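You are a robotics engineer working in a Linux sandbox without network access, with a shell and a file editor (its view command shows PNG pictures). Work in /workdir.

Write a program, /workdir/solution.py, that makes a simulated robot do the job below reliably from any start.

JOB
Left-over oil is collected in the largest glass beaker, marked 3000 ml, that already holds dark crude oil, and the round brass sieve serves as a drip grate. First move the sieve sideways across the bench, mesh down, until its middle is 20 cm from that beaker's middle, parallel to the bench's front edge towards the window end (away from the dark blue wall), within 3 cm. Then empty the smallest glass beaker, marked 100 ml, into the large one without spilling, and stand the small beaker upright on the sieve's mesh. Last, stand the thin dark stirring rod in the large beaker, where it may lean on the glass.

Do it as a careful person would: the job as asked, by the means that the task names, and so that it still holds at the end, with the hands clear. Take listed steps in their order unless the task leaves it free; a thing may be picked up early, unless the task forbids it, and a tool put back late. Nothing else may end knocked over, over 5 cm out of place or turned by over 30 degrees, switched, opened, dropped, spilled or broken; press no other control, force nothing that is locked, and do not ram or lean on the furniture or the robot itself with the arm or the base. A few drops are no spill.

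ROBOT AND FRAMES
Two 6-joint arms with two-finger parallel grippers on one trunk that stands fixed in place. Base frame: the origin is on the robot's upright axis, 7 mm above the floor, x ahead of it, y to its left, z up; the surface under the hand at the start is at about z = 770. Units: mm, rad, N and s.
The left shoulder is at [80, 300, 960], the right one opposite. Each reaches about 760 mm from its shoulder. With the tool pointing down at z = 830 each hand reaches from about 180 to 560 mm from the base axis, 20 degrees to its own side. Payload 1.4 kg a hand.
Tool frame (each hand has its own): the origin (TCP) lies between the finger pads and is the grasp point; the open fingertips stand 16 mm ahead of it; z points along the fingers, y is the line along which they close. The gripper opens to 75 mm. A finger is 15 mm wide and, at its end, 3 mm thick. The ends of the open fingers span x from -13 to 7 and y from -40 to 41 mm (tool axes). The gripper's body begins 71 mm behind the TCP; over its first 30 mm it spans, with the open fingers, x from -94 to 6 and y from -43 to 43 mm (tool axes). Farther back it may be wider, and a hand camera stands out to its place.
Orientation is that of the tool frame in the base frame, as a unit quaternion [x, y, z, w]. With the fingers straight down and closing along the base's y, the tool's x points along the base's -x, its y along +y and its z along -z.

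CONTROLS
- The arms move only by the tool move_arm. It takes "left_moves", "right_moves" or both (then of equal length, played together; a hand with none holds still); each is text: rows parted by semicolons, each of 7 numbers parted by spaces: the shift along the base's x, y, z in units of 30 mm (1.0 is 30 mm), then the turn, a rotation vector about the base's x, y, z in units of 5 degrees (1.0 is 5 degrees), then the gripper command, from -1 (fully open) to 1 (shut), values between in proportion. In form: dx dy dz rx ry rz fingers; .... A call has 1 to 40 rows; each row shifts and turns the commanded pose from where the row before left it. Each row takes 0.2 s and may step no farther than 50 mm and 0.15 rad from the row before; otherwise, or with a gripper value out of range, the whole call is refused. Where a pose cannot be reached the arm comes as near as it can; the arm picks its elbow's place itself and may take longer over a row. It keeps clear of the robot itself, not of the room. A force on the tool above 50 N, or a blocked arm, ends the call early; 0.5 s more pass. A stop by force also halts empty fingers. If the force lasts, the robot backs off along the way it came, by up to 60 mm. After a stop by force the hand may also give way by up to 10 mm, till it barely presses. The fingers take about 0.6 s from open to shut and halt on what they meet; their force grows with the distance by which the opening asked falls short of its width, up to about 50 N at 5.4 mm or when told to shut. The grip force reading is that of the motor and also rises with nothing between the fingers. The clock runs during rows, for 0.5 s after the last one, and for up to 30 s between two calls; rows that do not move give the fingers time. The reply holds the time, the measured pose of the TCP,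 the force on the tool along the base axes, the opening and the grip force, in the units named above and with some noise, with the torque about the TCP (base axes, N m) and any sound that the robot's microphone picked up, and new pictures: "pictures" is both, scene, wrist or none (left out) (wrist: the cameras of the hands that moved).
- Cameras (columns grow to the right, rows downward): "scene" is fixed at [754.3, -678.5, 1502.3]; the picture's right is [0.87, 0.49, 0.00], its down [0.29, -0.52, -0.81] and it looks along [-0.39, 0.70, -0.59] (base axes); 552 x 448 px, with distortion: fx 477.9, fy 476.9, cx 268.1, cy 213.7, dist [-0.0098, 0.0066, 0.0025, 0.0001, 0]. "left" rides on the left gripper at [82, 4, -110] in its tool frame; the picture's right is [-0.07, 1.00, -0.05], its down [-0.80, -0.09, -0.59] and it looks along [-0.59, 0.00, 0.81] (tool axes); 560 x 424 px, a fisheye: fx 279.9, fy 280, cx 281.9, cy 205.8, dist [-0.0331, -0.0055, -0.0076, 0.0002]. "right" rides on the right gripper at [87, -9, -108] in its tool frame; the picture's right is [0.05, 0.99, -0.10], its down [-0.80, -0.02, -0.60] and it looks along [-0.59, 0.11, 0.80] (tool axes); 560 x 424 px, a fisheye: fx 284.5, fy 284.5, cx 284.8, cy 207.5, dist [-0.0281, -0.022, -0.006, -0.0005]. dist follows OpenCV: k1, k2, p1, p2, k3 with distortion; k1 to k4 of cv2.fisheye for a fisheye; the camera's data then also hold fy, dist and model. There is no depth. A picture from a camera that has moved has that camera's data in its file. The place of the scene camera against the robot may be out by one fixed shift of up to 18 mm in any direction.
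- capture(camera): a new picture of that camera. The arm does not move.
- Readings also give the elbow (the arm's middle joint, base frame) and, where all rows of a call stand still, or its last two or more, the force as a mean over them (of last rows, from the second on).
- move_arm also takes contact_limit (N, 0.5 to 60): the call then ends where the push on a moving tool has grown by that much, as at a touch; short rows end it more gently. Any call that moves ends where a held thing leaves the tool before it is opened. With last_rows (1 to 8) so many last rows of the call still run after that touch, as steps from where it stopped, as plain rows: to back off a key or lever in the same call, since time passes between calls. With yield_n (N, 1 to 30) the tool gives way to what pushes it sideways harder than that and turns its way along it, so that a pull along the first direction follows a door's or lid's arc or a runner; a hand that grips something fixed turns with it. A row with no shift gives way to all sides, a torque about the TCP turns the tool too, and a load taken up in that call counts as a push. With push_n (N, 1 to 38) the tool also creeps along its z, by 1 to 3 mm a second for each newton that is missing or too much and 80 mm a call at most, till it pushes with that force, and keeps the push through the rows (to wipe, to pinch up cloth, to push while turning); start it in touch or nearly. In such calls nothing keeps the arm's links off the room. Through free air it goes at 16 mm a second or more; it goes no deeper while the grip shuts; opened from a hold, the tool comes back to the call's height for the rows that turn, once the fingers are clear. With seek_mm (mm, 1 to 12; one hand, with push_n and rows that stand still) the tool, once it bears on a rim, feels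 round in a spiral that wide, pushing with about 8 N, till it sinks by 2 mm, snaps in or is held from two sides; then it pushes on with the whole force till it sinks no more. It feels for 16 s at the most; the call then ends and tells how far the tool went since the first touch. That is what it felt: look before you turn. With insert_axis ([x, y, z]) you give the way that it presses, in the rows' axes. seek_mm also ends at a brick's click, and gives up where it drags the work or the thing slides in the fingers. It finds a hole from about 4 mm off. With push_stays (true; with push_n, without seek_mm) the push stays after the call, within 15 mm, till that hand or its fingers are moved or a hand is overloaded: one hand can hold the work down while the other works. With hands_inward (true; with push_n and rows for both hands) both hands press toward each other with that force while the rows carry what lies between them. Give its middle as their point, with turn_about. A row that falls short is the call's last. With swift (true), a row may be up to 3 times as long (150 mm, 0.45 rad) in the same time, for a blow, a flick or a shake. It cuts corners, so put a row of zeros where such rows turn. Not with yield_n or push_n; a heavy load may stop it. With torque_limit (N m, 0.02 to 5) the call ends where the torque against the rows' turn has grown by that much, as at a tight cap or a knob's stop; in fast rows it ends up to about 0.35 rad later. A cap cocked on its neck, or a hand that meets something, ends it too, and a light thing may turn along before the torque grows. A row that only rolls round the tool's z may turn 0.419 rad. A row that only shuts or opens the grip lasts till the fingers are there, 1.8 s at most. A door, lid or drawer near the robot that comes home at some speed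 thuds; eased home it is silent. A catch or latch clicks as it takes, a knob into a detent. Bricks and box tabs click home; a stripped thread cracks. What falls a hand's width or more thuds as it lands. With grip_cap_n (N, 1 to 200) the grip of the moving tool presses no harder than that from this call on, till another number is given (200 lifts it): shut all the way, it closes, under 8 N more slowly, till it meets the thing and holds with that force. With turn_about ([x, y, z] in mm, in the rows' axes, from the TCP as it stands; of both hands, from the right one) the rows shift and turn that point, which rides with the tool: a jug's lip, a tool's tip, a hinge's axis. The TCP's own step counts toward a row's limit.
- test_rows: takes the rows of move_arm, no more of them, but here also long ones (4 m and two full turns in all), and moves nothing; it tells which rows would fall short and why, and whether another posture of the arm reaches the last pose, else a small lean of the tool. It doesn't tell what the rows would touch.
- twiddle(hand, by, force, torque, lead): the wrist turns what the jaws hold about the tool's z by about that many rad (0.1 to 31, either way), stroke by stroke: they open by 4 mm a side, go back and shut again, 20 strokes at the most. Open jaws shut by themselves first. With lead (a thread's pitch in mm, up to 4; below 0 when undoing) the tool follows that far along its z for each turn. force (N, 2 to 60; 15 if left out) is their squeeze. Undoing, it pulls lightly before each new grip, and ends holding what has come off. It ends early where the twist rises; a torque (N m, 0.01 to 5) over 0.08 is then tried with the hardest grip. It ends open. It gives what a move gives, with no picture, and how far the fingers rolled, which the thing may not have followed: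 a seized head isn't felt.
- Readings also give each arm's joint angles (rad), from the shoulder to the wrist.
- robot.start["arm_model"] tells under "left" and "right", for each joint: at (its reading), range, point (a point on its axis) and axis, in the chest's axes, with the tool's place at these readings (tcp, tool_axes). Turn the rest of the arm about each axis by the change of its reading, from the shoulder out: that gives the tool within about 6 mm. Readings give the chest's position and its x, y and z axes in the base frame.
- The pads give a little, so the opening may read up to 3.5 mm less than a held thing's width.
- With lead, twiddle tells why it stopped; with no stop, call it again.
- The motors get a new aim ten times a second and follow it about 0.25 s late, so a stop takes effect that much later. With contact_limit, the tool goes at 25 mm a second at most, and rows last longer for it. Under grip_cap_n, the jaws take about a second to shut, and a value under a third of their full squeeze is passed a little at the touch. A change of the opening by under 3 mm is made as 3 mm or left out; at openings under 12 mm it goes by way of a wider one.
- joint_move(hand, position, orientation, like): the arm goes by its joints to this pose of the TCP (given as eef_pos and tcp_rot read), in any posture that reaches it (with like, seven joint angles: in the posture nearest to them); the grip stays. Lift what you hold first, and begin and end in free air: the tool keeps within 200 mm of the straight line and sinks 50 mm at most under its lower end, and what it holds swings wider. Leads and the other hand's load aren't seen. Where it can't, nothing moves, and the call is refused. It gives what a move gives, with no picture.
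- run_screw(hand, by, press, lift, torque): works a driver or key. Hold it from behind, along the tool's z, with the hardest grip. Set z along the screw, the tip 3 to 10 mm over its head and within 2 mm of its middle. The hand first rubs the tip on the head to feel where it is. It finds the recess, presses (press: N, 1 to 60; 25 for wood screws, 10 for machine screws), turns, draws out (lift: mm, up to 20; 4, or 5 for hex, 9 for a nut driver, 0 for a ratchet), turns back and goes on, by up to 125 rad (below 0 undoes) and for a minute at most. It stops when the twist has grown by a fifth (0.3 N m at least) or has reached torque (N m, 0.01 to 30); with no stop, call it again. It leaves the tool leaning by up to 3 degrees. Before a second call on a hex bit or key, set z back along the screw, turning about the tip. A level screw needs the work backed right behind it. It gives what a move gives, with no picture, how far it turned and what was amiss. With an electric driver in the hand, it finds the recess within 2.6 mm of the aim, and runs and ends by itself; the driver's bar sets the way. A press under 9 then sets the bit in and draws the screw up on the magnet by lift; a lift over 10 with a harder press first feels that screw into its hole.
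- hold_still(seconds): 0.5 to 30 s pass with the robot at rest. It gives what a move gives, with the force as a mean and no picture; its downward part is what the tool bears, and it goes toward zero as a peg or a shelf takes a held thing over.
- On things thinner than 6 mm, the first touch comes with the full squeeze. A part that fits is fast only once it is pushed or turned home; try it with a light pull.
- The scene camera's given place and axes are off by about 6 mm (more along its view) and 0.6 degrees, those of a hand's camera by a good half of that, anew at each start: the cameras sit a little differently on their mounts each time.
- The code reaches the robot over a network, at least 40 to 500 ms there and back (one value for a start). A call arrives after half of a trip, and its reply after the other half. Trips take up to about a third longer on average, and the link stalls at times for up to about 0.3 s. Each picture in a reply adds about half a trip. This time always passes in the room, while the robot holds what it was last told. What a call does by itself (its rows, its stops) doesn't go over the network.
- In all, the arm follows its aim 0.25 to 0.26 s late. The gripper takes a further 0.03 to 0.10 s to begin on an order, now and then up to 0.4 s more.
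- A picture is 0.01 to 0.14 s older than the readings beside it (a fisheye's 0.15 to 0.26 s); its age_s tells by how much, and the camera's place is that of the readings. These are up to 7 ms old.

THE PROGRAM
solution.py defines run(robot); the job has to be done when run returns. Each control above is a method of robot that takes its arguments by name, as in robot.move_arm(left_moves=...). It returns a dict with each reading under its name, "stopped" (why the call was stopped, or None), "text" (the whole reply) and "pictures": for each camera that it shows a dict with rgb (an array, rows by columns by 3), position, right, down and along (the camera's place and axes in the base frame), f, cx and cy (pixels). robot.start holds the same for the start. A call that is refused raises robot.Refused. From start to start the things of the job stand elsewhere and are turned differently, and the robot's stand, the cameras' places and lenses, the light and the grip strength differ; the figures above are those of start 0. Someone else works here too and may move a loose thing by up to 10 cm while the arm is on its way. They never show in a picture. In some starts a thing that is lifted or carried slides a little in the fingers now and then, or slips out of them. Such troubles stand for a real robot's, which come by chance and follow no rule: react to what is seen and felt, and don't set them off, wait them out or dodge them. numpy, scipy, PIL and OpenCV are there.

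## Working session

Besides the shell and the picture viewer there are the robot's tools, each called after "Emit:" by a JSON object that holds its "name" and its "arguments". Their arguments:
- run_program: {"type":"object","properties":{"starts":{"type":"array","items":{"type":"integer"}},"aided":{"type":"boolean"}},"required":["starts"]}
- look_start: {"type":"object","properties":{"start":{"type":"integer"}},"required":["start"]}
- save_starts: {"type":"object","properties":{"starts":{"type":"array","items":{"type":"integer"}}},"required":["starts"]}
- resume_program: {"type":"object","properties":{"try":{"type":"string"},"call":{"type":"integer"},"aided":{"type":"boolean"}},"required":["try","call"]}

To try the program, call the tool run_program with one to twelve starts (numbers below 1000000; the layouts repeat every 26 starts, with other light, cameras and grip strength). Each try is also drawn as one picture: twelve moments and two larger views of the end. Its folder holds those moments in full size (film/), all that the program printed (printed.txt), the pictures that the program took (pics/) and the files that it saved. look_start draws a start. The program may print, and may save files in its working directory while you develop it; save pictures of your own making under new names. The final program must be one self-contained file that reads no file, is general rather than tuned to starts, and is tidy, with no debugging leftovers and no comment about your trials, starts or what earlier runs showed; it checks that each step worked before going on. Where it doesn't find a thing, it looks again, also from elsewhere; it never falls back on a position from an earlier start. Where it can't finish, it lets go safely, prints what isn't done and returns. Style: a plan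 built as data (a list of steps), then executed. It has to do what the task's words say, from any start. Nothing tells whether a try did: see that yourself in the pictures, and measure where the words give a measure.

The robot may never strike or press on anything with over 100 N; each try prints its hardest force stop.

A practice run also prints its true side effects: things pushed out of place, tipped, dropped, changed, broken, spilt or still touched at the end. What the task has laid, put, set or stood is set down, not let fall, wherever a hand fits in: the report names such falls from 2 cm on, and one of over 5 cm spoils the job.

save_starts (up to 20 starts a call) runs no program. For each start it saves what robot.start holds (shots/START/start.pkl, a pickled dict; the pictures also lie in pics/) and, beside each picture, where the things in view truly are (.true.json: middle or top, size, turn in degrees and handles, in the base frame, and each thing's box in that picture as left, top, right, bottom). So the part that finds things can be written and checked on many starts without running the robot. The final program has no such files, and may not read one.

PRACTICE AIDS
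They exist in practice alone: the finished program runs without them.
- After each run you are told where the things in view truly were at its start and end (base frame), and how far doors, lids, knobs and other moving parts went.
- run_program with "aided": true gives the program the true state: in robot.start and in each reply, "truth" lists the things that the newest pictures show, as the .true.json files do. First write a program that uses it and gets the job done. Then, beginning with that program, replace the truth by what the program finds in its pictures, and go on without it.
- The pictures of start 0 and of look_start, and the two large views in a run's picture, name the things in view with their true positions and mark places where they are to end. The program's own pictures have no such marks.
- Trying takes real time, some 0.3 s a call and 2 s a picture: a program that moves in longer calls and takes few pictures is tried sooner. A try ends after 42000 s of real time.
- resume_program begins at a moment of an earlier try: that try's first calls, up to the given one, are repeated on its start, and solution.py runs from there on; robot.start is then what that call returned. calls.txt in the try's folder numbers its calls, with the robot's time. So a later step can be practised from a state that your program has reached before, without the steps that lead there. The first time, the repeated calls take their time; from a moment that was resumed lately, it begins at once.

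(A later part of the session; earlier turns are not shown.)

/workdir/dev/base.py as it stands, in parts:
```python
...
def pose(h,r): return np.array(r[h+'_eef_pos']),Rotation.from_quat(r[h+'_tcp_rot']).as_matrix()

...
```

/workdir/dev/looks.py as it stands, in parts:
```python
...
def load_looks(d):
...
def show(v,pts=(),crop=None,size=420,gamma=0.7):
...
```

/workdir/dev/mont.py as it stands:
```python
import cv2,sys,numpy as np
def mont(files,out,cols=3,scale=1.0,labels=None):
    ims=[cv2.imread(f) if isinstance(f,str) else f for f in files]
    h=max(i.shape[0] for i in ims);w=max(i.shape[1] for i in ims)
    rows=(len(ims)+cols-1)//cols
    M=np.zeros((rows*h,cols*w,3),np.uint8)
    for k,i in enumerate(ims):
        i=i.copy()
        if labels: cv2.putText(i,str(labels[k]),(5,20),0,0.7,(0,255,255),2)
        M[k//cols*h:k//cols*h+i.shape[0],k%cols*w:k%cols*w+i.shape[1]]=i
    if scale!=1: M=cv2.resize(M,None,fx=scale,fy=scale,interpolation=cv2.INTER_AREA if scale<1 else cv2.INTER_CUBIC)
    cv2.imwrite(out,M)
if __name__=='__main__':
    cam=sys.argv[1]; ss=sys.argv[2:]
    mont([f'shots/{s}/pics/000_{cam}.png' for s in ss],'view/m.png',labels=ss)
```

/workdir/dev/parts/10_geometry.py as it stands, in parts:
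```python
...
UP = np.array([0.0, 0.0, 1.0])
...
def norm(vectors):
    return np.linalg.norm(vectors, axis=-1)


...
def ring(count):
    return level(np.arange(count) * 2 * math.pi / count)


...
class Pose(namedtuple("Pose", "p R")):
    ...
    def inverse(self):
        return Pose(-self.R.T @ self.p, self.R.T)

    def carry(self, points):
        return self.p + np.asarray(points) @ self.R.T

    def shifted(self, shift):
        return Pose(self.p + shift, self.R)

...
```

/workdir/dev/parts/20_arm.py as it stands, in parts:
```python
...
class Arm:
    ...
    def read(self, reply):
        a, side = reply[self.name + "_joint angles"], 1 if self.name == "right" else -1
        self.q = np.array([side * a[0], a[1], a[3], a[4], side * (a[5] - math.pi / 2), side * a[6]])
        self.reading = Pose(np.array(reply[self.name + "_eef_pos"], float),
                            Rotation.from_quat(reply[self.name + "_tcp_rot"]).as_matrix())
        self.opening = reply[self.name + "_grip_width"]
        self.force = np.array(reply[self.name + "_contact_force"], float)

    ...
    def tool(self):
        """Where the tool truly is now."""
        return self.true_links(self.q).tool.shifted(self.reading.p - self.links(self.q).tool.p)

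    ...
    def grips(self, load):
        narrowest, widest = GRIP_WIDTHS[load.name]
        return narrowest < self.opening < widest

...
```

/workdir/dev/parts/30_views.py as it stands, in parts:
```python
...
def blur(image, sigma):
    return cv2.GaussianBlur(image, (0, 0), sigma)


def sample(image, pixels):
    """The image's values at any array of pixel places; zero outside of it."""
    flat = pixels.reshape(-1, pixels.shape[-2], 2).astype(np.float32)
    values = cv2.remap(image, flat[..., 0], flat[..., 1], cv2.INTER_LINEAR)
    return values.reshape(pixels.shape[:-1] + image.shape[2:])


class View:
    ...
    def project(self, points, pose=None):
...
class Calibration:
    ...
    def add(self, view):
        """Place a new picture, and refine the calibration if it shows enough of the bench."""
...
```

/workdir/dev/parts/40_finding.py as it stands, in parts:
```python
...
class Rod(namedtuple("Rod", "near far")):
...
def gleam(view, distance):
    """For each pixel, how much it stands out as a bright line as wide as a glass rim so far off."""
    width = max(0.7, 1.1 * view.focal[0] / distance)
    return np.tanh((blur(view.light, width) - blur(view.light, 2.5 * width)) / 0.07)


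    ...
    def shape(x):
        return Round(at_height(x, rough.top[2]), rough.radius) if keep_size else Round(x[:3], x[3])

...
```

Emit:
{"name": "run_program", "arguments": {"starts": [374,400,301,303,304,305,306,307,308,309,310,311], "aided": true}}

```text
start 374: the program ran to its end; ended at 531 s after 236 calls; force stops 0; side effects: none; picture: runs/020_start374/film.png
truly, at the start (base frame, mm): test sieve middle [539.0, 130.0, 810.0], turned -52.0 degrees; long bench filter stretch top [468.0, 337.0, 787.0], turned -52.0 degrees; glass beaker middle [775.0, -6.0, 823.0], turned 116.0 degrees; glass beaker middle [724.0, 158.0, 888.0], turned 8.0 degrees; tarry glass rod middle [636.0, -31.0, 791.0], turned -52.0 degrees; reagent bottle middle [267.0, 582.0, 878.0], turned -110.0 degrees; glass beaker middle [663.0, 602.0, 874.0], turned -82.0 degrees; middle filter stand middle [677.0, 612.0, 1113.0], turned -52.0 degrees; glass beaker middle [832.0, 411.0, 862.0], turned -82.0 degrees
truly, at the end (base frame, mm): test sieve middle [608.0, 320.0, 810.0], turned -21.0 degrees; long bench filter stretch top [468.0, 337.0, 787.0], turned -52.0 degrees; glass beaker middle [564.0, 81.0, 823.0], turned 129.0 degrees; glass beaker middle [724.0, 158.0, 888.0], turned 8.0 degrees; tarry glass rod middle [644.0, -31.0, 791.0], turned -52.0 degrees; reagent bottle middle [267.0, 582.0, 878.0], turned -110.0 degrees; separating funnel stopcock middle [495.0, 744.0, 1067.0], turned to 0.0 degrees (shut 0.0, open 90.0); filter funnel middle [658.0, 600.0, 1118.0], turned -52.0 degrees
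truly, parts that move: separating funnel stopcock turns from 0 (shut) to 90 (open) degrees: 0 at the start, 0 to 0 on the way, 0 at the end
Not done: empty the small beaker into the large one; stand the small beaker on the sieve's mesh; stand the rod in the large beaker.

start 400: the program ran to its end; ended at 565 s after 313 calls; force stops 0; side effects: none; picture: runs/020_start400/film.png
truly, at the start (base frame, mm): test sieve middle [539.0, 130.0, 810.0], turned -52.0 degrees; long bench filter stretch top [468.0, 337.0, 787.0], turned -52.0 degrees; glass beaker middle [775.0, -6.0, 823.0], turned 116.0 degrees; glass beaker middle [724.0, 158.0, 888.0], turned 8.0 degrees; tarry glass rod middle [636.0, -31.0, 791.0], turned -52.0 degrees; reagent bottle middle [267.0, 582.0, 878.0], turned -110.0 degrees; glass beaker middle [663.0, 602.0, 874.0], turned -82.0 degrees; middle filter stand middle [677.0, 612.0, 1113.0], turned -52.0 degrees; glass beaker middle [832.0, 411.0, 862.0], turned -82.0 degrees
truly, at the end (base frame, mm): test sieve middle [611.0, 317.0, 810.0], turned -23.0 degrees; long bench filter stretch top [468.0, 337.0, 787.0], turned -52.0 degrees; glass beaker middle [614.0, 316.0, 827.0], turned 145.0 degrees; glass beaker middle [724.0, 158.0, 888.0], turned 8.0 degrees; tarry glass rod middle [552.0, 75.0, 791.0], turned -53.0 degrees; reagent bottle middle [267.0, 582.0, 878.0], turned -110.0 degrees; separating funnel stopcock middle [495.0, 744.0, 1067.0], turned to 0.0 degrees (shut 0.0, open 90.0); filter funnel middle [658.0, 600.0, 1118.0], turned -52.0 degrees
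truly, parts that move: separating funnel stopcock turns from 0 (shut) to 90 (open) degrees: 0 at the start, 0 to 0 on the way, 0 at the end; middle filter stand ring screw turns from 0 (shut) to 360 (open) degrees: 0 at the start, 0 to 0 on the way, 0 at the end
Trouble while trying to get the small beaker within reach: the small beaker is not to be seen as it should be.
Trouble while trying to stand the rod in the large beaker: no hand can get hold of the rod.
Trouble while trying to stand the rod in the large beaker: no hand can get hold of the rod.
Trouble while trying to stand the rod in the large beaker: no hand can get hold of the rod.
Trouble while trying to stand the rod in the large beaker: no hand can get hold of the rod.
Not done: stand the rod in the large beaker.

start 301: the program ran to its end; ended at 412 s after 213 calls; force stops 0; side effects: none; picture: runs/020_start301/film.png
truly, at the start (base frame, mm): test sieve middle [552.0, -5.0, 804.0], turned -94.0 degrees; long bench filter stretch top [639.0, 195.0, 782.0], turned -94.0 degrees; glass beaker middle [624.0, -255.0, 817.0], turned -40.0 degrees; glass beaker middle [708.0, -108.0, 882.0], turned -34.0 degrees; tarry glass rod middle [517.0, -189.0, 785.0], turned -94.0 degrees; foam tray middle [648.0, -474.0, 586.0], turned -88.0 degrees; big oil bottle middle [656.0, -607.0, 970.0], turned -99.0 degrees
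truly, at the end (base frame, mm): test sieve middle [724.0, 90.0, 804.0], turned -77.0 degrees; long bench filter stretch top [639.0, 195.0, 782.0], turned -94.0 degrees; glass beaker middle [722.0, 90.0, 821.0], turned 17.0 degrees; glass beaker middle [708.0, -108.0, 882.0], turned -34.0 degrees; tarry glass rod middle [736.0, -81.0, 879.0], turned 78.0 degrees
truly, parts that move: separating funnel stopcock turns from 0 (shut) to 90 (open) degrees: 0 at the start, 0 to 0 on the way, 0 at the end; middle filter stand ring screw turns from 0 (shut) to 360 (open) degrees: 0 at the start, 0 to 0 on the way, 0 at the end
The job is done.

start 303: the program ran to its end; ended at 360 s after 179 calls; force stops 0; side effects: none; picture: runs/020_start303/film.png
truly, at the start (base frame, mm): test sieve middle [379.0, 1.0, 818.0], turned -89.0 degrees; long bench filter stretch top [462.0, 199.0, 796.0], turned -93.0 degrees; glass beaker middle [454.0, -263.0, 832.0], turned -65.0 degrees; glass beaker middle [536.0, -110.0, 898.0], turned -33.0 degrees; tarry glass rod middle [340.0, -195.0, 799.0], turned -93.0 degrees; reagent bottle middle [475.0, -430.0, 888.0], turned 6.0 degrees; reagent bottle middle [378.0, 570.0, 888.0], turned 71.0 degrees; big oil bottle middle [495.0, -636.0, 988.0], turned -99.0 degrees; glass beaker middle [789.0, 269.0, 884.0], turned -123.0 degrees; middle filter stand middle [807.0, 268.0, 1127.0], turned -93.0 degrees; glass beaker middle [790.0, 489.0, 907.0], turned -73.0 degrees
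truly, at the end (base frame, mm): test sieve middle [545.0, 93.0, 818.0], turned -81.0 degrees; long bench filter stretch top [462.0, 199.0, 796.0], turned -93.0 degrees; glass beaker middle [555.0, 96.0, 836.0], turned -35.0 degrees; glass beaker middle [536.0, -110.0, 898.0], turned -33.0 degrees; tarry glass rod middle [557.0, -78.0, 896.0], turned -65.0 degrees; reagent bottle middle [378.0, 570.0, 888.0], turned 71.0 degrees; reagent bottle middle [475.0, -430.0, 888.0], turned 6.0 degrees; big oil bottle middle [495.0, -636.0, 988.0], turned -99.0 degrees
truly, parts that move: separating funnel stopcock turns from 0 (shut) to 90 (open) degrees: 0 at the start, 0 to 0 on the way, 0 at the end; corner filter stand ring screw turns from 0 (shut) to 360 (open) degrees: 0 at the start, 0 to 0 on the way, 0 at the end
The job is done.

start 304: the program ran to its end; ended at 278 s after 133 calls; force stops 0; side effects: none; picture: runs/020_start304/film.png
truly, at the start (base frame, mm): test sieve middle [392.0, 57.0, 827.0], turned -90.0 degrees; long bench filter stretch top [442.0, 270.0, 804.0], turned -84.0 degrees; glass beaker middle [534.0, -186.0, 840.0], turned -130.0 degrees; glass beaker middle [562.0, -25.0, 906.0], turned -24.0 degrees; tarry glass rod middle [381.0, -138.0, 807.0], turned -84.0 degrees; sample bottle middle [709.0, -288.0, 856.0], turned 90.0 degrees; glass beaker middle [755.0, 388.0, 892.0], turned -114.0 degrees; big oil bottle middle [606.0, -550.0, 996.0], turned -90.0 degrees; middle filter stand middle [773.0, 390.0, 1136.0], turned -84.0 degrees; glass beaker middle [795.0, 132.0, 880.0], turned -114.0 degrees; glass beaker middle [722.0, 605.0, 915.0], turned -64.0 degrees
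truly, at the end (base frame, mm): test sieve middle [541.0, 175.0, 827.0], turned -72.0 degrees; long bench filter stretch top [442.0, 270.0, 804.0], turned -84.0 degrees; glass beaker middle [549.0, 182.0, 844.0], turned -97.0 degrees; glass beaker middle [562.0, -25.0, 906.0], turned -24.0 degrees; tarry glass rod middle [568.0, -35.0, 883.0], turned 51.0 degrees; big oil bottle middle [606.0, -550.0, 996.0], turned -90.0 degrees
truly, parts that move: corner filter stand ring screw turns from 0 (shut) to 360 (open) degrees: 0 at the start, 0 to 0 on the way, 0 at the end
The job is done.

start 305: the program ran to its end; ended at 299 s after 142 calls; force stops 0; side effects: none; picture: runs/020_start305/film.png
truly, at the start (base frame, mm): test sieve middle [413.0, 14.0, 827.0], turned -95.0 degrees; long bench filter stretch top [484.0, 238.0, 805.0], turned -90.0 degrees; glass beaker middle [502.0, -232.0, 841.0], turned 174.0 degrees; glass beaker middle [575.0, -67.0, 907.0], turned -30.0 degrees; tarry glass rod middle [385.0, -163.0, 808.0], turned -90.0 degrees; conical flask middle [404.0, 624.0, 915.0], turned 18.0 degrees; big oil bottle middle [566.0, -587.0, 997.0], turned -88.0 degrees; glass beaker middle [807.0, 326.0, 893.0], turned -120.0 degrees; middle filter stand middle [825.0, 326.0, 1136.0], turned -90.0 degrees
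truly, at the end (base frame, mm): test sieve middle [577.0, 130.0, 827.0], turned -75.0 degrees; long bench filter stretch top [484.0, 238.0, 805.0], turned -90.0 degrees; glass beaker middle [581.0, 128.0, 845.0], turned -155.0 degrees; glass beaker middle [575.0, -67.0, 907.0], turned -30.0 degrees; tarry glass rod middle [574.0, -74.0, 882.0], turned 69.0 degrees; conical flask middle [404.0, 624.0, 915.0], turned 18.0 degrees; big oil bottle middle [566.0, -587.0, 997.0], turned -88.0 degrees
truly, parts that move: corner filter stand ring screw turns from 0 (shut) to 360 (open) degrees: 0 at the start, 0 to 0 on the way, 0 at the end
The job is done.

start 306: the program ran to its end; ended at 323 s after 134 calls; force stops 0; side effects: none; picture: runs/020_start306/film.png
truly, at the start (base frame, mm): test sieve middle [459.0, -23.0, 814.0], turned -84.0 degrees; long bench filter stretch top [535.0, 197.0, 791.0], turned -90.0 degrees; glass beaker middle [554.0, -260.0, 827.0], turned 89.0 degrees; glass beaker middle [627.0, -107.0, 893.0], turned -30.0 degrees; tarry glass rod middle [437.0, -204.0, 794.0], turned -90.0 degrees; specimen jar middle [528.0, 540.0, 856.0], turned -149.0 degrees; sample bottle cap middle [691.0, -367.0, 888.0], turned 54.0 degrees; sample bottle middle [691.0, -367.0, 842.0], turned 54.0 degrees; big oil bottle middle [615.0, -627.0, 983.0], turned -87.0 degrees
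truly, at the end (base frame, mm): test sieve middle [627.0, 91.0, 814.0], turned -65.0 degrees; long bench filter stretch top [535.0, 197.0, 791.0], turned -90.0 degrees; glass beaker middle [627.0, 88.0, 831.0], turned 119.0 degrees; glass beaker middle [627.0, -107.0, 893.0], turned -30.0 degrees; tarry glass rod middle [630.0, -107.0, 867.0], turned -41.0 degrees; specimen jar middle [528.0, 540.0, 856.0], turned -149.0 degrees
truly, parts that move: corner filter stand ring screw turns from 0 (shut) to 360 (open) degrees: 0 at the start, 0 to 0 on the way, 0 at the end
The job is done.

start 307: the program ran to its end; ended at 328 s after 132 calls; force stops 0; side effects: none; picture: runs/020_start307/film.png
truly, at the start (base frame, mm): test sieve middle [406.0, -4.0, 847.0], turned -92.0 degrees; long bench filter stretch top [465.0, 217.0, 824.0], turned -88.0 degrees; glass beaker middle [501.0, -255.0, 861.0], turned 57.0 degrees; glass beaker middle [568.0, -90.0, 929.0], turned -28.0 degrees; tarry glass rod middle [376.0, -194.0, 827.0], turned -88.0 degrees; sample bottle middle [599.0, -400.0, 878.0], turned -135.0 degrees; volumetric flask middle [751.0, -270.0, 903.0], turned 40.0 degrees; glass beaker middle [791.0, 318.0, 914.0], turned -118.0 degrees; big oil bottle middle [573.0, -618.0, 1021.0], turned -89.0 degrees; middle filter stand middle [809.0, 319.0, 1163.0], turned -88.0 degrees; glass beaker middle [771.0, 542.0, 937.0], turned -68.0 degrees
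truly, at the end (base frame, mm): test sieve middle [557.0, 112.0, 847.0], turned -77.0 degrees; long bench filter stretch top [465.0, 217.0, 824.0], turned -88.0 degrees; glass beaker middle [560.0, 113.0, 865.0], turned 91.0 degrees; glass beaker middle [568.0, -90.0, 929.0], turned -28.0 degrees; tarry glass rod middle [589.0, -121.0, 926.0], turned 38.0 degrees; sample bottle middle [599.0, -400.0, 878.0], turned -135.0 degrees
truly, parts that move: separating funnel stopcock turns from 0 (shut) to 90 (open) degrees: 0 at the start, 0 to 0 on the way, 0 at the end; corner filter stand ring screw turns from 0 (shut) to 360 (open) degrees: 0 at the start, 0 to 0 on the way, 0 at the end
The job is done.

start 308: the program ran to its end; ended at 327 s after 149 calls; force stops 0; side effects: none; picture: runs/020_start308/film.png
truly, at the start (base frame, mm): test sieve middle [441.0, -3.0, 790.0], turned -91.0 degrees; long bench filter stretch top [518.0, 200.0, 768.0], turned -91.0 degrees; glass beaker middle [540.0, -250.0, 803.0], turned -71.0 degrees; glass beaker middle [600.0, -98.0, 868.0], turned -31.0 degrees; tarry glass rod middle [414.0, -187.0, 771.0], turned -91.0 degrees; specimen jar middle [505.0, -478.0, 831.0], turned 159.0 degrees; specimen jar middle [480.0, 539.0, 831.0], turned -54.0 degrees; big oil bottle middle [592.0, -598.0, 955.0], turned -96.0 degrees; sample bottle middle [768.0, -147.0, 819.0], turned 167.0 degrees; glass beaker middle [834.0, 278.0, 854.0], turned -121.0 degrees
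truly, at the end (base frame, mm): test sieve middle [597.0, 105.0, 790.0], turned -78.0 degrees; long bench filter stretch top [518.0, 200.0, 768.0], turned -91.0 degrees; glass beaker middle [604.0, 106.0, 807.0], turned -35.0 degrees; glass beaker middle [600.0, -98.0, 868.0], turned -31.0 degrees; tarry glass rod middle [645.0, -95.0, 867.0], turned -49.0 degrees; specimen jar middle [505.0, -478.0, 831.0], turned 159.0 degrees; specimen jar middle [480.0, 539.0, 831.0], turned -54.0 degrees
truly, parts that move: separating funnel stopcock turns from 0 (shut) to 90 (open) degrees: 0 at the start, 0 to 0 on the way, 0 at the end; corner filter stand ring screw turns from 0 (shut) to 360 (open) degrees: 0 at the start, 0 to 0 on the way, 0 at the end
Trouble while trying to stand the rod in the large beaker: a move was stopped: stopped in row 6 (left hand): the held thing left the tool; the commanded pose is now the measured one.
The job is done.

start 309: the program ran to its end; ended at 331 s after 177 calls; force stops 0; side effects: none; picture: runs/020_start309/film.png
truly, at the start (base frame, mm): test sieve middle [388.0, -44.0, 797.0], turned -89.0 degrees; long bench filter stretch top [459.0, 161.0, 775.0], turned -89.0 degrees; glass beaker middle [507.0, -289.0, 810.0], turned -165.0 degrees; glass beaker middle [550.0, -134.0, 875.0], turned -29.0 degrees; tarry glass rod middle [366.0, -229.0, 778.0], turned -89.0 degrees; sample bottle middle [389.0, 512.0, 826.0], turned 180.0 degrees; glass beaker middle [772.0, 250.0, 861.0], turned -119.0 degrees; glass beaker middle [759.0, 464.0, 883.0], turned -69.0 degrees; separating funnel stopcock middle [727.0, 463.0, 1052.0], turned to 0.0 degrees (shut 0.0, open 90.0); big oil bottle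 middle [558.0, -643.0, 962.0], turned -95.0 degrees; middle filter stand middle [790.0, 250.0, 1098.0], turned -89.0 degrees
truly, at the end (base frame, mm): test sieve middle [552.0, 64.0, 797.0], turned -69.0 degrees; long bench filter stretch top [459.0, 161.0, 775.0], turned -89.0 degrees; glass beaker middle [552.0, 65.0, 814.0], turned -130.0 degrees; glass beaker middle [550.0, -134.0, 875.0], turned -29.0 degrees; tarry glass rod middle [578.0, -107.0, 873.0], turned -70.0 degrees; sample bottle middle [389.0, 512.0, 826.0], turned 180.0 degrees
truly, parts that move: separating funnel stopcock turns from 0 (shut) to 90 (open) degrees: 0 at the start, 0 to 0 on the way, 0 at the end; corner filter stand ring screw turns from 0 (shut) to 360 (open) degrees: 0 at the start, 0 to 0 on the way, 0 at the end
The job is done.

start 310: the program ran to its end; ended at 441 s after 212 calls; force stops 0; side effects: none; picture: runs/020_start310/film.png
truly, at the start (base frame, mm): test sieve middle [571.0, -31.0, 808.0], turned -95.0 degrees; long bench filter stretch top [660.0, 166.0, 786.0], turned -95.0 degrees; glass beaker middle [667.0, -289.0, 821.0], turned -174.0 degrees; glass beaker middle [724.0, -136.0, 886.0], turned -35.0 degrees; tarry glass rod middle [532.0, -213.0, 789.0], turned -95.0 degrees; specimen jar middle [583.0, 512.0, 849.0], turned -136.0 degrees; foam tray middle [650.0, -492.0, 595.0], turned -89.0 degrees
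truly, at the end (base frame, mm): test sieve middle [741.0, 61.0, 808.0], turned -63.0 degrees; long bench filter stretch top [660.0, 166.0, 786.0], turned -95.0 degrees; glass beaker middle [724.0, 60.0, 825.0], turned -136.0 degrees; glass beaker middle [724.0, -136.0, 886.0], turned -35.0 degrees; tarry glass rod middle [724.0, -136.0, 863.0], turned 117.0 degrees; specimen jar middle [583.0, 512.0, 849.0], turned -136.0 degrees
truly, parts that move: corner filter stand ring screw turns from 0 (shut) to 360 (open) degrees: 0 at the start, 0 to 0 on the way, 0 at the end
The job is done.

start 311: the program ran to its end; ended at 403 s after 209 calls; force stops 0; side effects: none; picture: runs/020_start311/film.png
truly, at the start (base frame, mm): test sieve middle [551.0, -7.0, 806.0], turned -94.0 degrees; long bench filter stretch top [639.0, 191.0, 784.0], turned -94.0 degrees; glass beaker middle [615.0, -256.0, 819.0], turned 108.0 degrees; glass beaker middle [704.0, -111.0, 884.0], turned -34.0 degrees; tarry glass rod middle [514.0, -190.0, 787.0], turned -94.0 degrees; chemical jar middle [640.0, -461.0, 845.0], turned 94.0 degrees; foam tray middle [638.0, -474.0, 607.0], turned -88.0 degrees; big oil bottle middle [649.0, -621.0, 971.0], turned -97.0 degrees
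truly, at the end (base frame, mm): test sieve middle [720.0, 87.0, 806.0], turned -66.0 degrees; long bench filter stretch top [639.0, 191.0, 784.0], turned -94.0 degrees; glass beaker middle [722.0, 86.0, 823.0], turned 153.0 degrees; glass beaker middle [704.0, -111.0, 884.0], turned -34.0 degrees; tarry glass rod middle [703.0, -108.0, 860.0], turned 111.0 degrees
The job is done.
```

```bash
cd /workdir; grep -e TOOK -e HOLD -e OIL -e touch runs/020_start374/trace.txt | cut -c1-90 | tail -12;  grep -e 'LOOK.*INHAND small' runs/020_start374/trace.txt | tail -2 | sed 's/ si .*INHAND//'; echo; grep -e TOOK -e HOLD -e OIL -e touch runs/020_start400/trace.txt | cut -c1-90 | tail -6; grep -e LOOK runs/020_start400/trace.txt | grep -e 'LOOKFAR' -B1 | sed 's/ si .* sm / sm /; s/ ro .*//; s/INHAND.*//' | head; grep LOOK runs/020_start400/trace.txt | sed -n '6,8p;$p' | sed 's/ si .* sm / sm /'
```

```text
46/92 touch [601.8 315.9 0.1]
65/127 TOOK rod right pitch -20 hold [-6.6 0. 11.6] w 5.8
95/186 touch [564.6 -91.3 4. ]
112/224 TOOK small right pitch 31 hold [-5.1 0. 49.8] w 50.4
126/242 touch [558.7 87.6 -0.5]
141/275 TOOK small left pitch 35 hold [-4.1 0. 45.6] w 50.0
146/282 HOLD small [ 0. 0. 13.] [0. 0. 0.]
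164/339 OIL True
181/392 OIL True
197/445 OIL True
213/498 OIL True
229/519 touch [565. 80.3 -10.1]
201/447 LOOK large False small [2. 1. 8.] tilt 1 vs 1
218/507 LOOK None False small [1. 1. 9.] tilt 1 vs 1

229/436 OIL False
234/444 HOLD small [ 0. 0. -3.] [0. 0. 0.]
246/460 touch [613. 317.1 4.4]
268/494 touch [655.9 -26.6 14.4]
270/498 TOOK rod right pitch -50 hold [-8.4 0. 49.7] w 6.0
282/516 touch [466.4 15.2 7. ]
94/179 LOOK small False sm 0.50 [-3 1] 
97/185 LOOKFAR small False sm 0.48 [ 71 -98] 
100/191 LOOKFAR small False sm 0.48 [ 71 -98] 
103/196 LOOKFAR small False sm 0.40 [ 303 -211] 
106/202 LOOKFAR small False sm 0.35 [ 198 -165] 
83/150 LOOK small False sm 0.73 [-3 -0] INHAND rod [ 7. -1. -3.] tilt 91 vs 90
94/179 LOOK small False sm 0.50 [-3 1] INHAND rod [ 8. -3. -5.] tilt 91 vs 90
97/185 LOOKFAR small False sm 0.48 [ 71 -98] INHAND rod [ 8. -3. -5.] tilt 91 vs 90
313/565 LOOK None False sm 0.66 [-3 -0] ro 0.76 [ 0 -1]
```

```bash
cd /workdir && python3 dev/looks.py 020_start374 146:left:90 164:left:90 && grep -v ' play ' runs/020_start374/trace.txt | sed -n '/^13[7-9]\//,/^147\//p' | cut -c1-150 | head -10
```

```text
[28, 38, 53, 58, 70, 81, 86, 102, 107, 117, 133, 138, 146, 151, 164, 168, 181, 185, 197, 201, 213, 218, 236]
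138/264 LOOK small False si 0.36 [-0 1] la 0.49 [-1 -1] sm 0.81 [-1 -0] ro 0.73 [-2 -2]
139/270 . l 14 [553.3 84.3 845.9] e [0.7 0.1 1.8] w 74.9 F [-3 2 2]
140/272 . l 3 [553.4 84.4 846.1] e [0.8 0.2 2. ] w 50.0 F [-2 1 2]
141/275 . l 8 [547.5 86.9 862.5] e [ -5.1 2.8 -11.5] w 50.0 F [ 0 0 -4] T [10. 2. 12.] 2
141/275 TOOK small left pitch 35 hold [-4.1 0. 45.6] w 50.0
142/281 . l 27 [ 629.5 139.3 1073.5] e [-3.8 -0.9 -1.3] w 50.0 F [-6 1 -3] T [ 9. -2. 11.] 1
146/282 HOLD small [ 0. 0. 13.] [0. 0. 0.]
146/282 LOOK large True si 0.52 [2 0] la 0.51 [-0 1] ro 0.73 [-2 -3] INHAND small [ 0. -2. 9.] tilt 1 vs 1
147/287 . l 5 [ 633.8 142.4 1088.8] e [1.1 0.2 1.2] w 50.0 F [-7 2 -5] T [ 9. -2. 12.] 0
```

View /workdir/view/m.png

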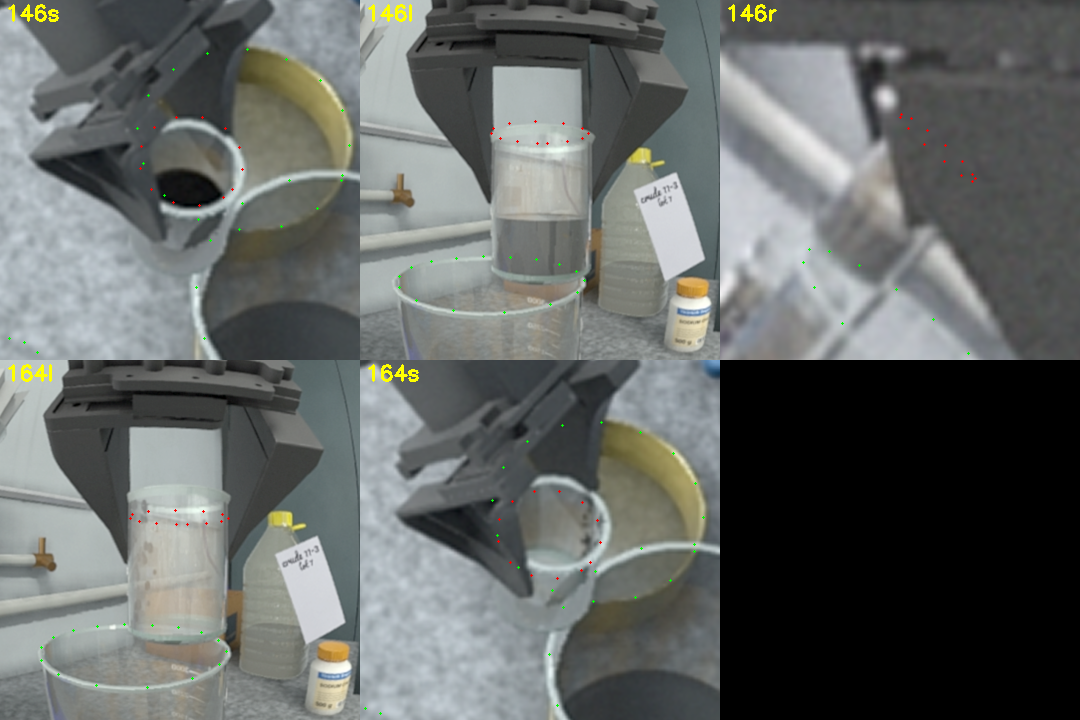

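```bash
cd /workdir && cat > dev/t17.py <<'E'
import sys; sys.path.insert(0,'/workdir/dev')
from looks import *
out=[]
for d in sys.argv[2:]:
    for L in load_looks(d):
        for a in L['arms'].values():
            if a.load and a.load.name=='small' and a.grips(a.load) and any(v.arm is a for v in L['views']):
                V=L['views']; _,hold,shape=a.load; t=L['truth']['small']
                sunk=shape[-1,2]/2-(a.tool@hold.inverse()).inverse().carry(t['centre'])[2]-2; hold=hold.shifted(sunk*UP)
                circle=shape[0,0]*ring(48); rings=np.array([circle+shape[-1,2]*UP,0.96*circle+2*UP])
                sh=np.array(list(itertools.product(range(-6,7),range(-4,5),range(26,-27,-1))),float)
                P=(a.tool@hold.inverse()).carry(rings+sh[:,None,None]); S={}
                for v in V:
                    px=v.project(P).reshape(-1,48,2); w=sample(v.clear,px); g=sample(gleam(v,norm(v.pose.p-a.tool.p)),px)
                    S['own' if v.arm is a else 'other' if v.arm else 'scene']=np.stack([(g*w).sum(1),w.sum(1)],-1).reshape(13,9,53,2,2).astype(np.float16)
                a.load=a.load._replace(hold=hold); v=next(v for v in V if v.arm is a); pose=a.tool@hold.inverse()
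                band=np.array([(-0.8*shape[0,0],y,z) for y in range(-14,15,2) for z in range(0,11,2)])
                prof=[float(np.median(sample(v.light,v.project(pose.carry(band+s*shape[-1,2]*UP))))) for s in (0.09,0.7)]
                out.append((d[:3]+d[9:],L['n'],sunk,S,prof,len(V)))
pickle.dump(out,open(sys.argv[1],'wb'))
E
export OMP_NUM_THREADS=1 OPENBLAS_NUM_THREADS=1; python3 dev/t17.py /tmp/h1.pkl $(cd runs; ls -d 010_* 011_* 014_*) & python3 dev/t17.py /tmp/h2.pkl $(cd runs; ls -d 015_* 016_start114 019_* 020_*); wait
cat > dev/t17s.py <<'E'
import pickle,numpy as np
from scipy.ndimage import maximum_filter
np.set_printoptions(precision=2,suppress=True,linewidth=200)
R=pickle.load(open('/tmp/h1.pkl','rb'))+pickle.load(open('/tmp/h2.pkl','rb')); print(len(R))
def m(A): A=A.astype(float).sum(3); return A[...,0]/(A[...,1]+29)
def old(S): return m(sum(A.astype(float) for A in S.values()))[6,4]
def joint(S): return m(sum(A.astype(float) for A in S.values())).max((0,1))
def sep(S): return np.mean([m(A).max((0,1)) for A in S.values()],0)
def own(S): return m(S['own'])[:,2:7].max((0,1))
def slack(S): return np.mean([m(A) if k=='own' else maximum_filter(m(A),(5,5,3)) for k,A in S.items()],0).max((0,1))
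for f in (old,joint,sep,own,slack):
    C=np.array([f(r[3]) for r in R]); e=C.argmax(1)-26; near=C[:,22:31].max(1); far=np.maximum(C[:,:18].max(1),C[:,35:].max(1))
    print(f.__name__,np.percentile(e,[0,2,50,98,100]),(abs(e)>5).sum(),'margin',np.percentile(near-far,[0,2,10,50]))
O=[(np.exp(r[4][0]-r[4][1]),r[5],r[0]) for r in R]; seen=set(); full=[];emp=[]
for v,n,d in O:
    if n==2: seen.add(d); emp.append(v)
    elif d not in seen: full.append(v)
print('full',np.percentile(full,[0,50,90,100]),'empty',np.sort(emp)[:5],np.median(emp))
E
python3 dev/t17s.py
```

```text
213
old [-26. -26.   1.  13.  24.] 43 margin [-0.23 -0.14 -0.05  0.09]
joint [-26.   -23.76   2.    10.    20.  ] 30 margin [-0.16 -0.06 -0.01  0.1 ]
sep [-26.   -22.52   2.    11.    23.  ] 26 margin [-0.16 -0.04 -0.    0.08]
own [-26.   -25.28   2.    11.    24.  ] 37 margin [-0.21 -0.07 -0.02  0.07]
slack [-26.   -20.76   2.    12.    20.  ] 28 margin [-0.16 -0.04 -0.01  0.08]
full [0.44 0.52 0.89 1.06] empty [0.85 0.88 0.89 0.89 0.89] 1.0020034157710056
```

```bash
cd /workdir && cat >> dev/t17s.py <<'E'
C=np.array([sep(r[3]) for r in R]); e=C.argmax(1)-26
print([(r[0],r[1],int(k)) for r,k in zip(R,e) if abs(k)>5])
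seen=set();print([(d,round(float(v),2)) for v,n,d in O if (n<3 and seen.add(d)) or (d not in seen and v>0.62)])
E
python3 dev/t17s.py | tail -2 | sed "s/[',]//g"
```

```text
[(0109 63 11) (01128 69 -6) (01130 83 -6) (01131 64 -26) (01134 78 -21) (01149 67 -23) (01151 65 -26) (01454 78 10) (01456 82 -11) (01459 67 -26) (01477 69 -26) (01535 87 11) (01539 83 -6) (01539 88 -7) (01540 76 11) (01545 81 -10) (01548 81 -8) (016114 225 14) (016114 238 11) (020304 84 -19) (020306 84 -13) (020307 77 -11) (020311 82 9) (020374 146 13) (020374 151 23) (020374 168 19)]
[(0100 0.82) (0101 0.9) (01013 0.93) (01024 0.94) (01024 0.87) (0107 0.95) (0107 0.9) (0109 0.92)]
```

```bash
cd /workdir && cat > dev/t18.py <<'E'
import sys; sys.path.insert(0,'/workdir/dev')
from looks import *
ims=[];lab=[]
for d,n in (('010_start9',63),('011_start31',64),('011_start34',78),('011_start49',67),('014_start54',78),('014_start56',82),('014_start59',67),('015_start35',87),('016_start114',225),('020_start304',84),('020_start306',84),('011_start30',83)):
    L=next(L for L in load_looks(d) if L['n']==n); a=next(a for a in L['arms'].values() if a.load); v=next(v for v in L['views'] if v.arm is a)
    ims.append(show(v,(),(a.tool.p-12*UP,70),220,1.0)); lab.append(d[9:])
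mont(ims,'/workdir/view/m.png',6,1,lab)
E
python3 dev/t18.py
```

```text
(no output)
```

View /workdir/view/m.png

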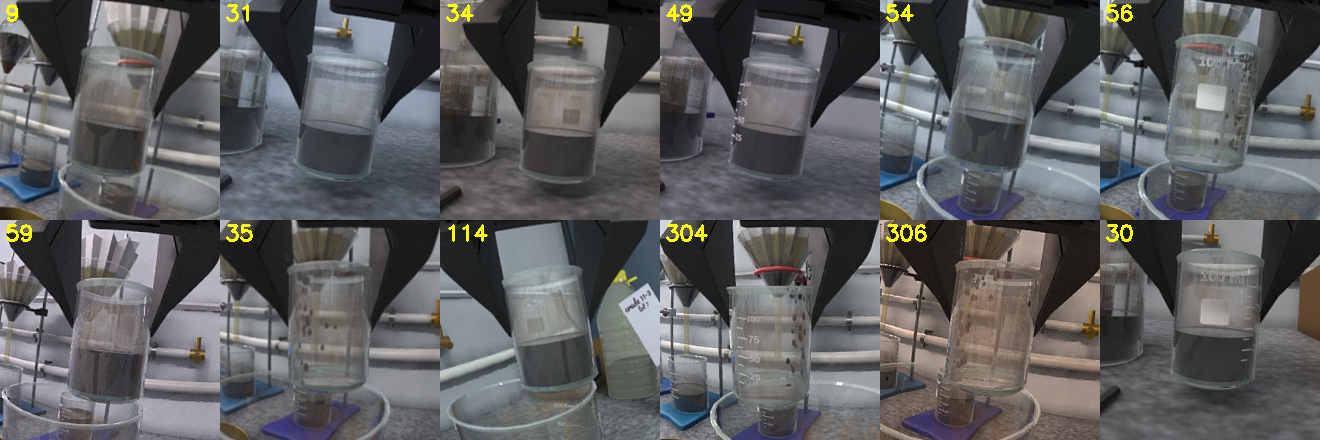

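```bash
cd /workdir && python3 - <<'E'
s=open('dev/t17.py').read()
s=s.replace("out=[]\n","""out=[]
def tint(view,distance):
    width=max(1.0,1.3*view.focal[0]/distance); red,green,blue=np.moveaxis(np.log(view.rgb+8),-1,0); im=green-0.7*red-0.3*blue
    return np.tanh((blur(im,width)-blur(im,3*width))/0.015)
""").replace("g=sample(gleam(v,","g=sample((tint if v.arm is a else gleam)(v,")
open('dev/t17.py','w').write(s)
E
export OMP_NUM_THREADS=1 OPENBLAS_NUM_THREADS=1; python3 dev/t17.py /tmp/h1.pkl $(cd runs; ls -d 010_* 011_* 014_*) & python3 dev/t17.py /tmp/h2.pkl $(cd runs; ls -d 015_* 016_start114 019_* 020_*); wait; python3 dev/t17s.py | sed "s/[',]//g" | head -8
```

```text
213
old [-8.   -5.    1.    9.56 20.  ] 8 margin [-0.1  -0.02  0.06  0.18]
joint [-6.   -5.    1.    6.76 13.  ] 8 margin [-0.11  0.02  0.09  0.18]
sep [-7.   -5.    1.    8.52 13.  ] 9 margin [-0.11 -0.01  0.05  0.13]
own [-6.   -4.76  1.    4.    9.  ] 4 margin [-0.07  0.04  0.09  0.18]
slack [-6.   -5.    1.    6.76 13.  ] 8 margin [-0.11  0.01  0.05  0.13]
full [0.44 0.52 0.89 1.06] empty [0.85 0.88 0.89 0.89 0.89] 1.0020034157710056
[(01130 83 -6) (01134 78 9) (01137 59 6) (01149 67 7) (01454 78 11) (01539 88 -7) (016114 225 13) (020374 146 11) (020400 212 12)]
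```

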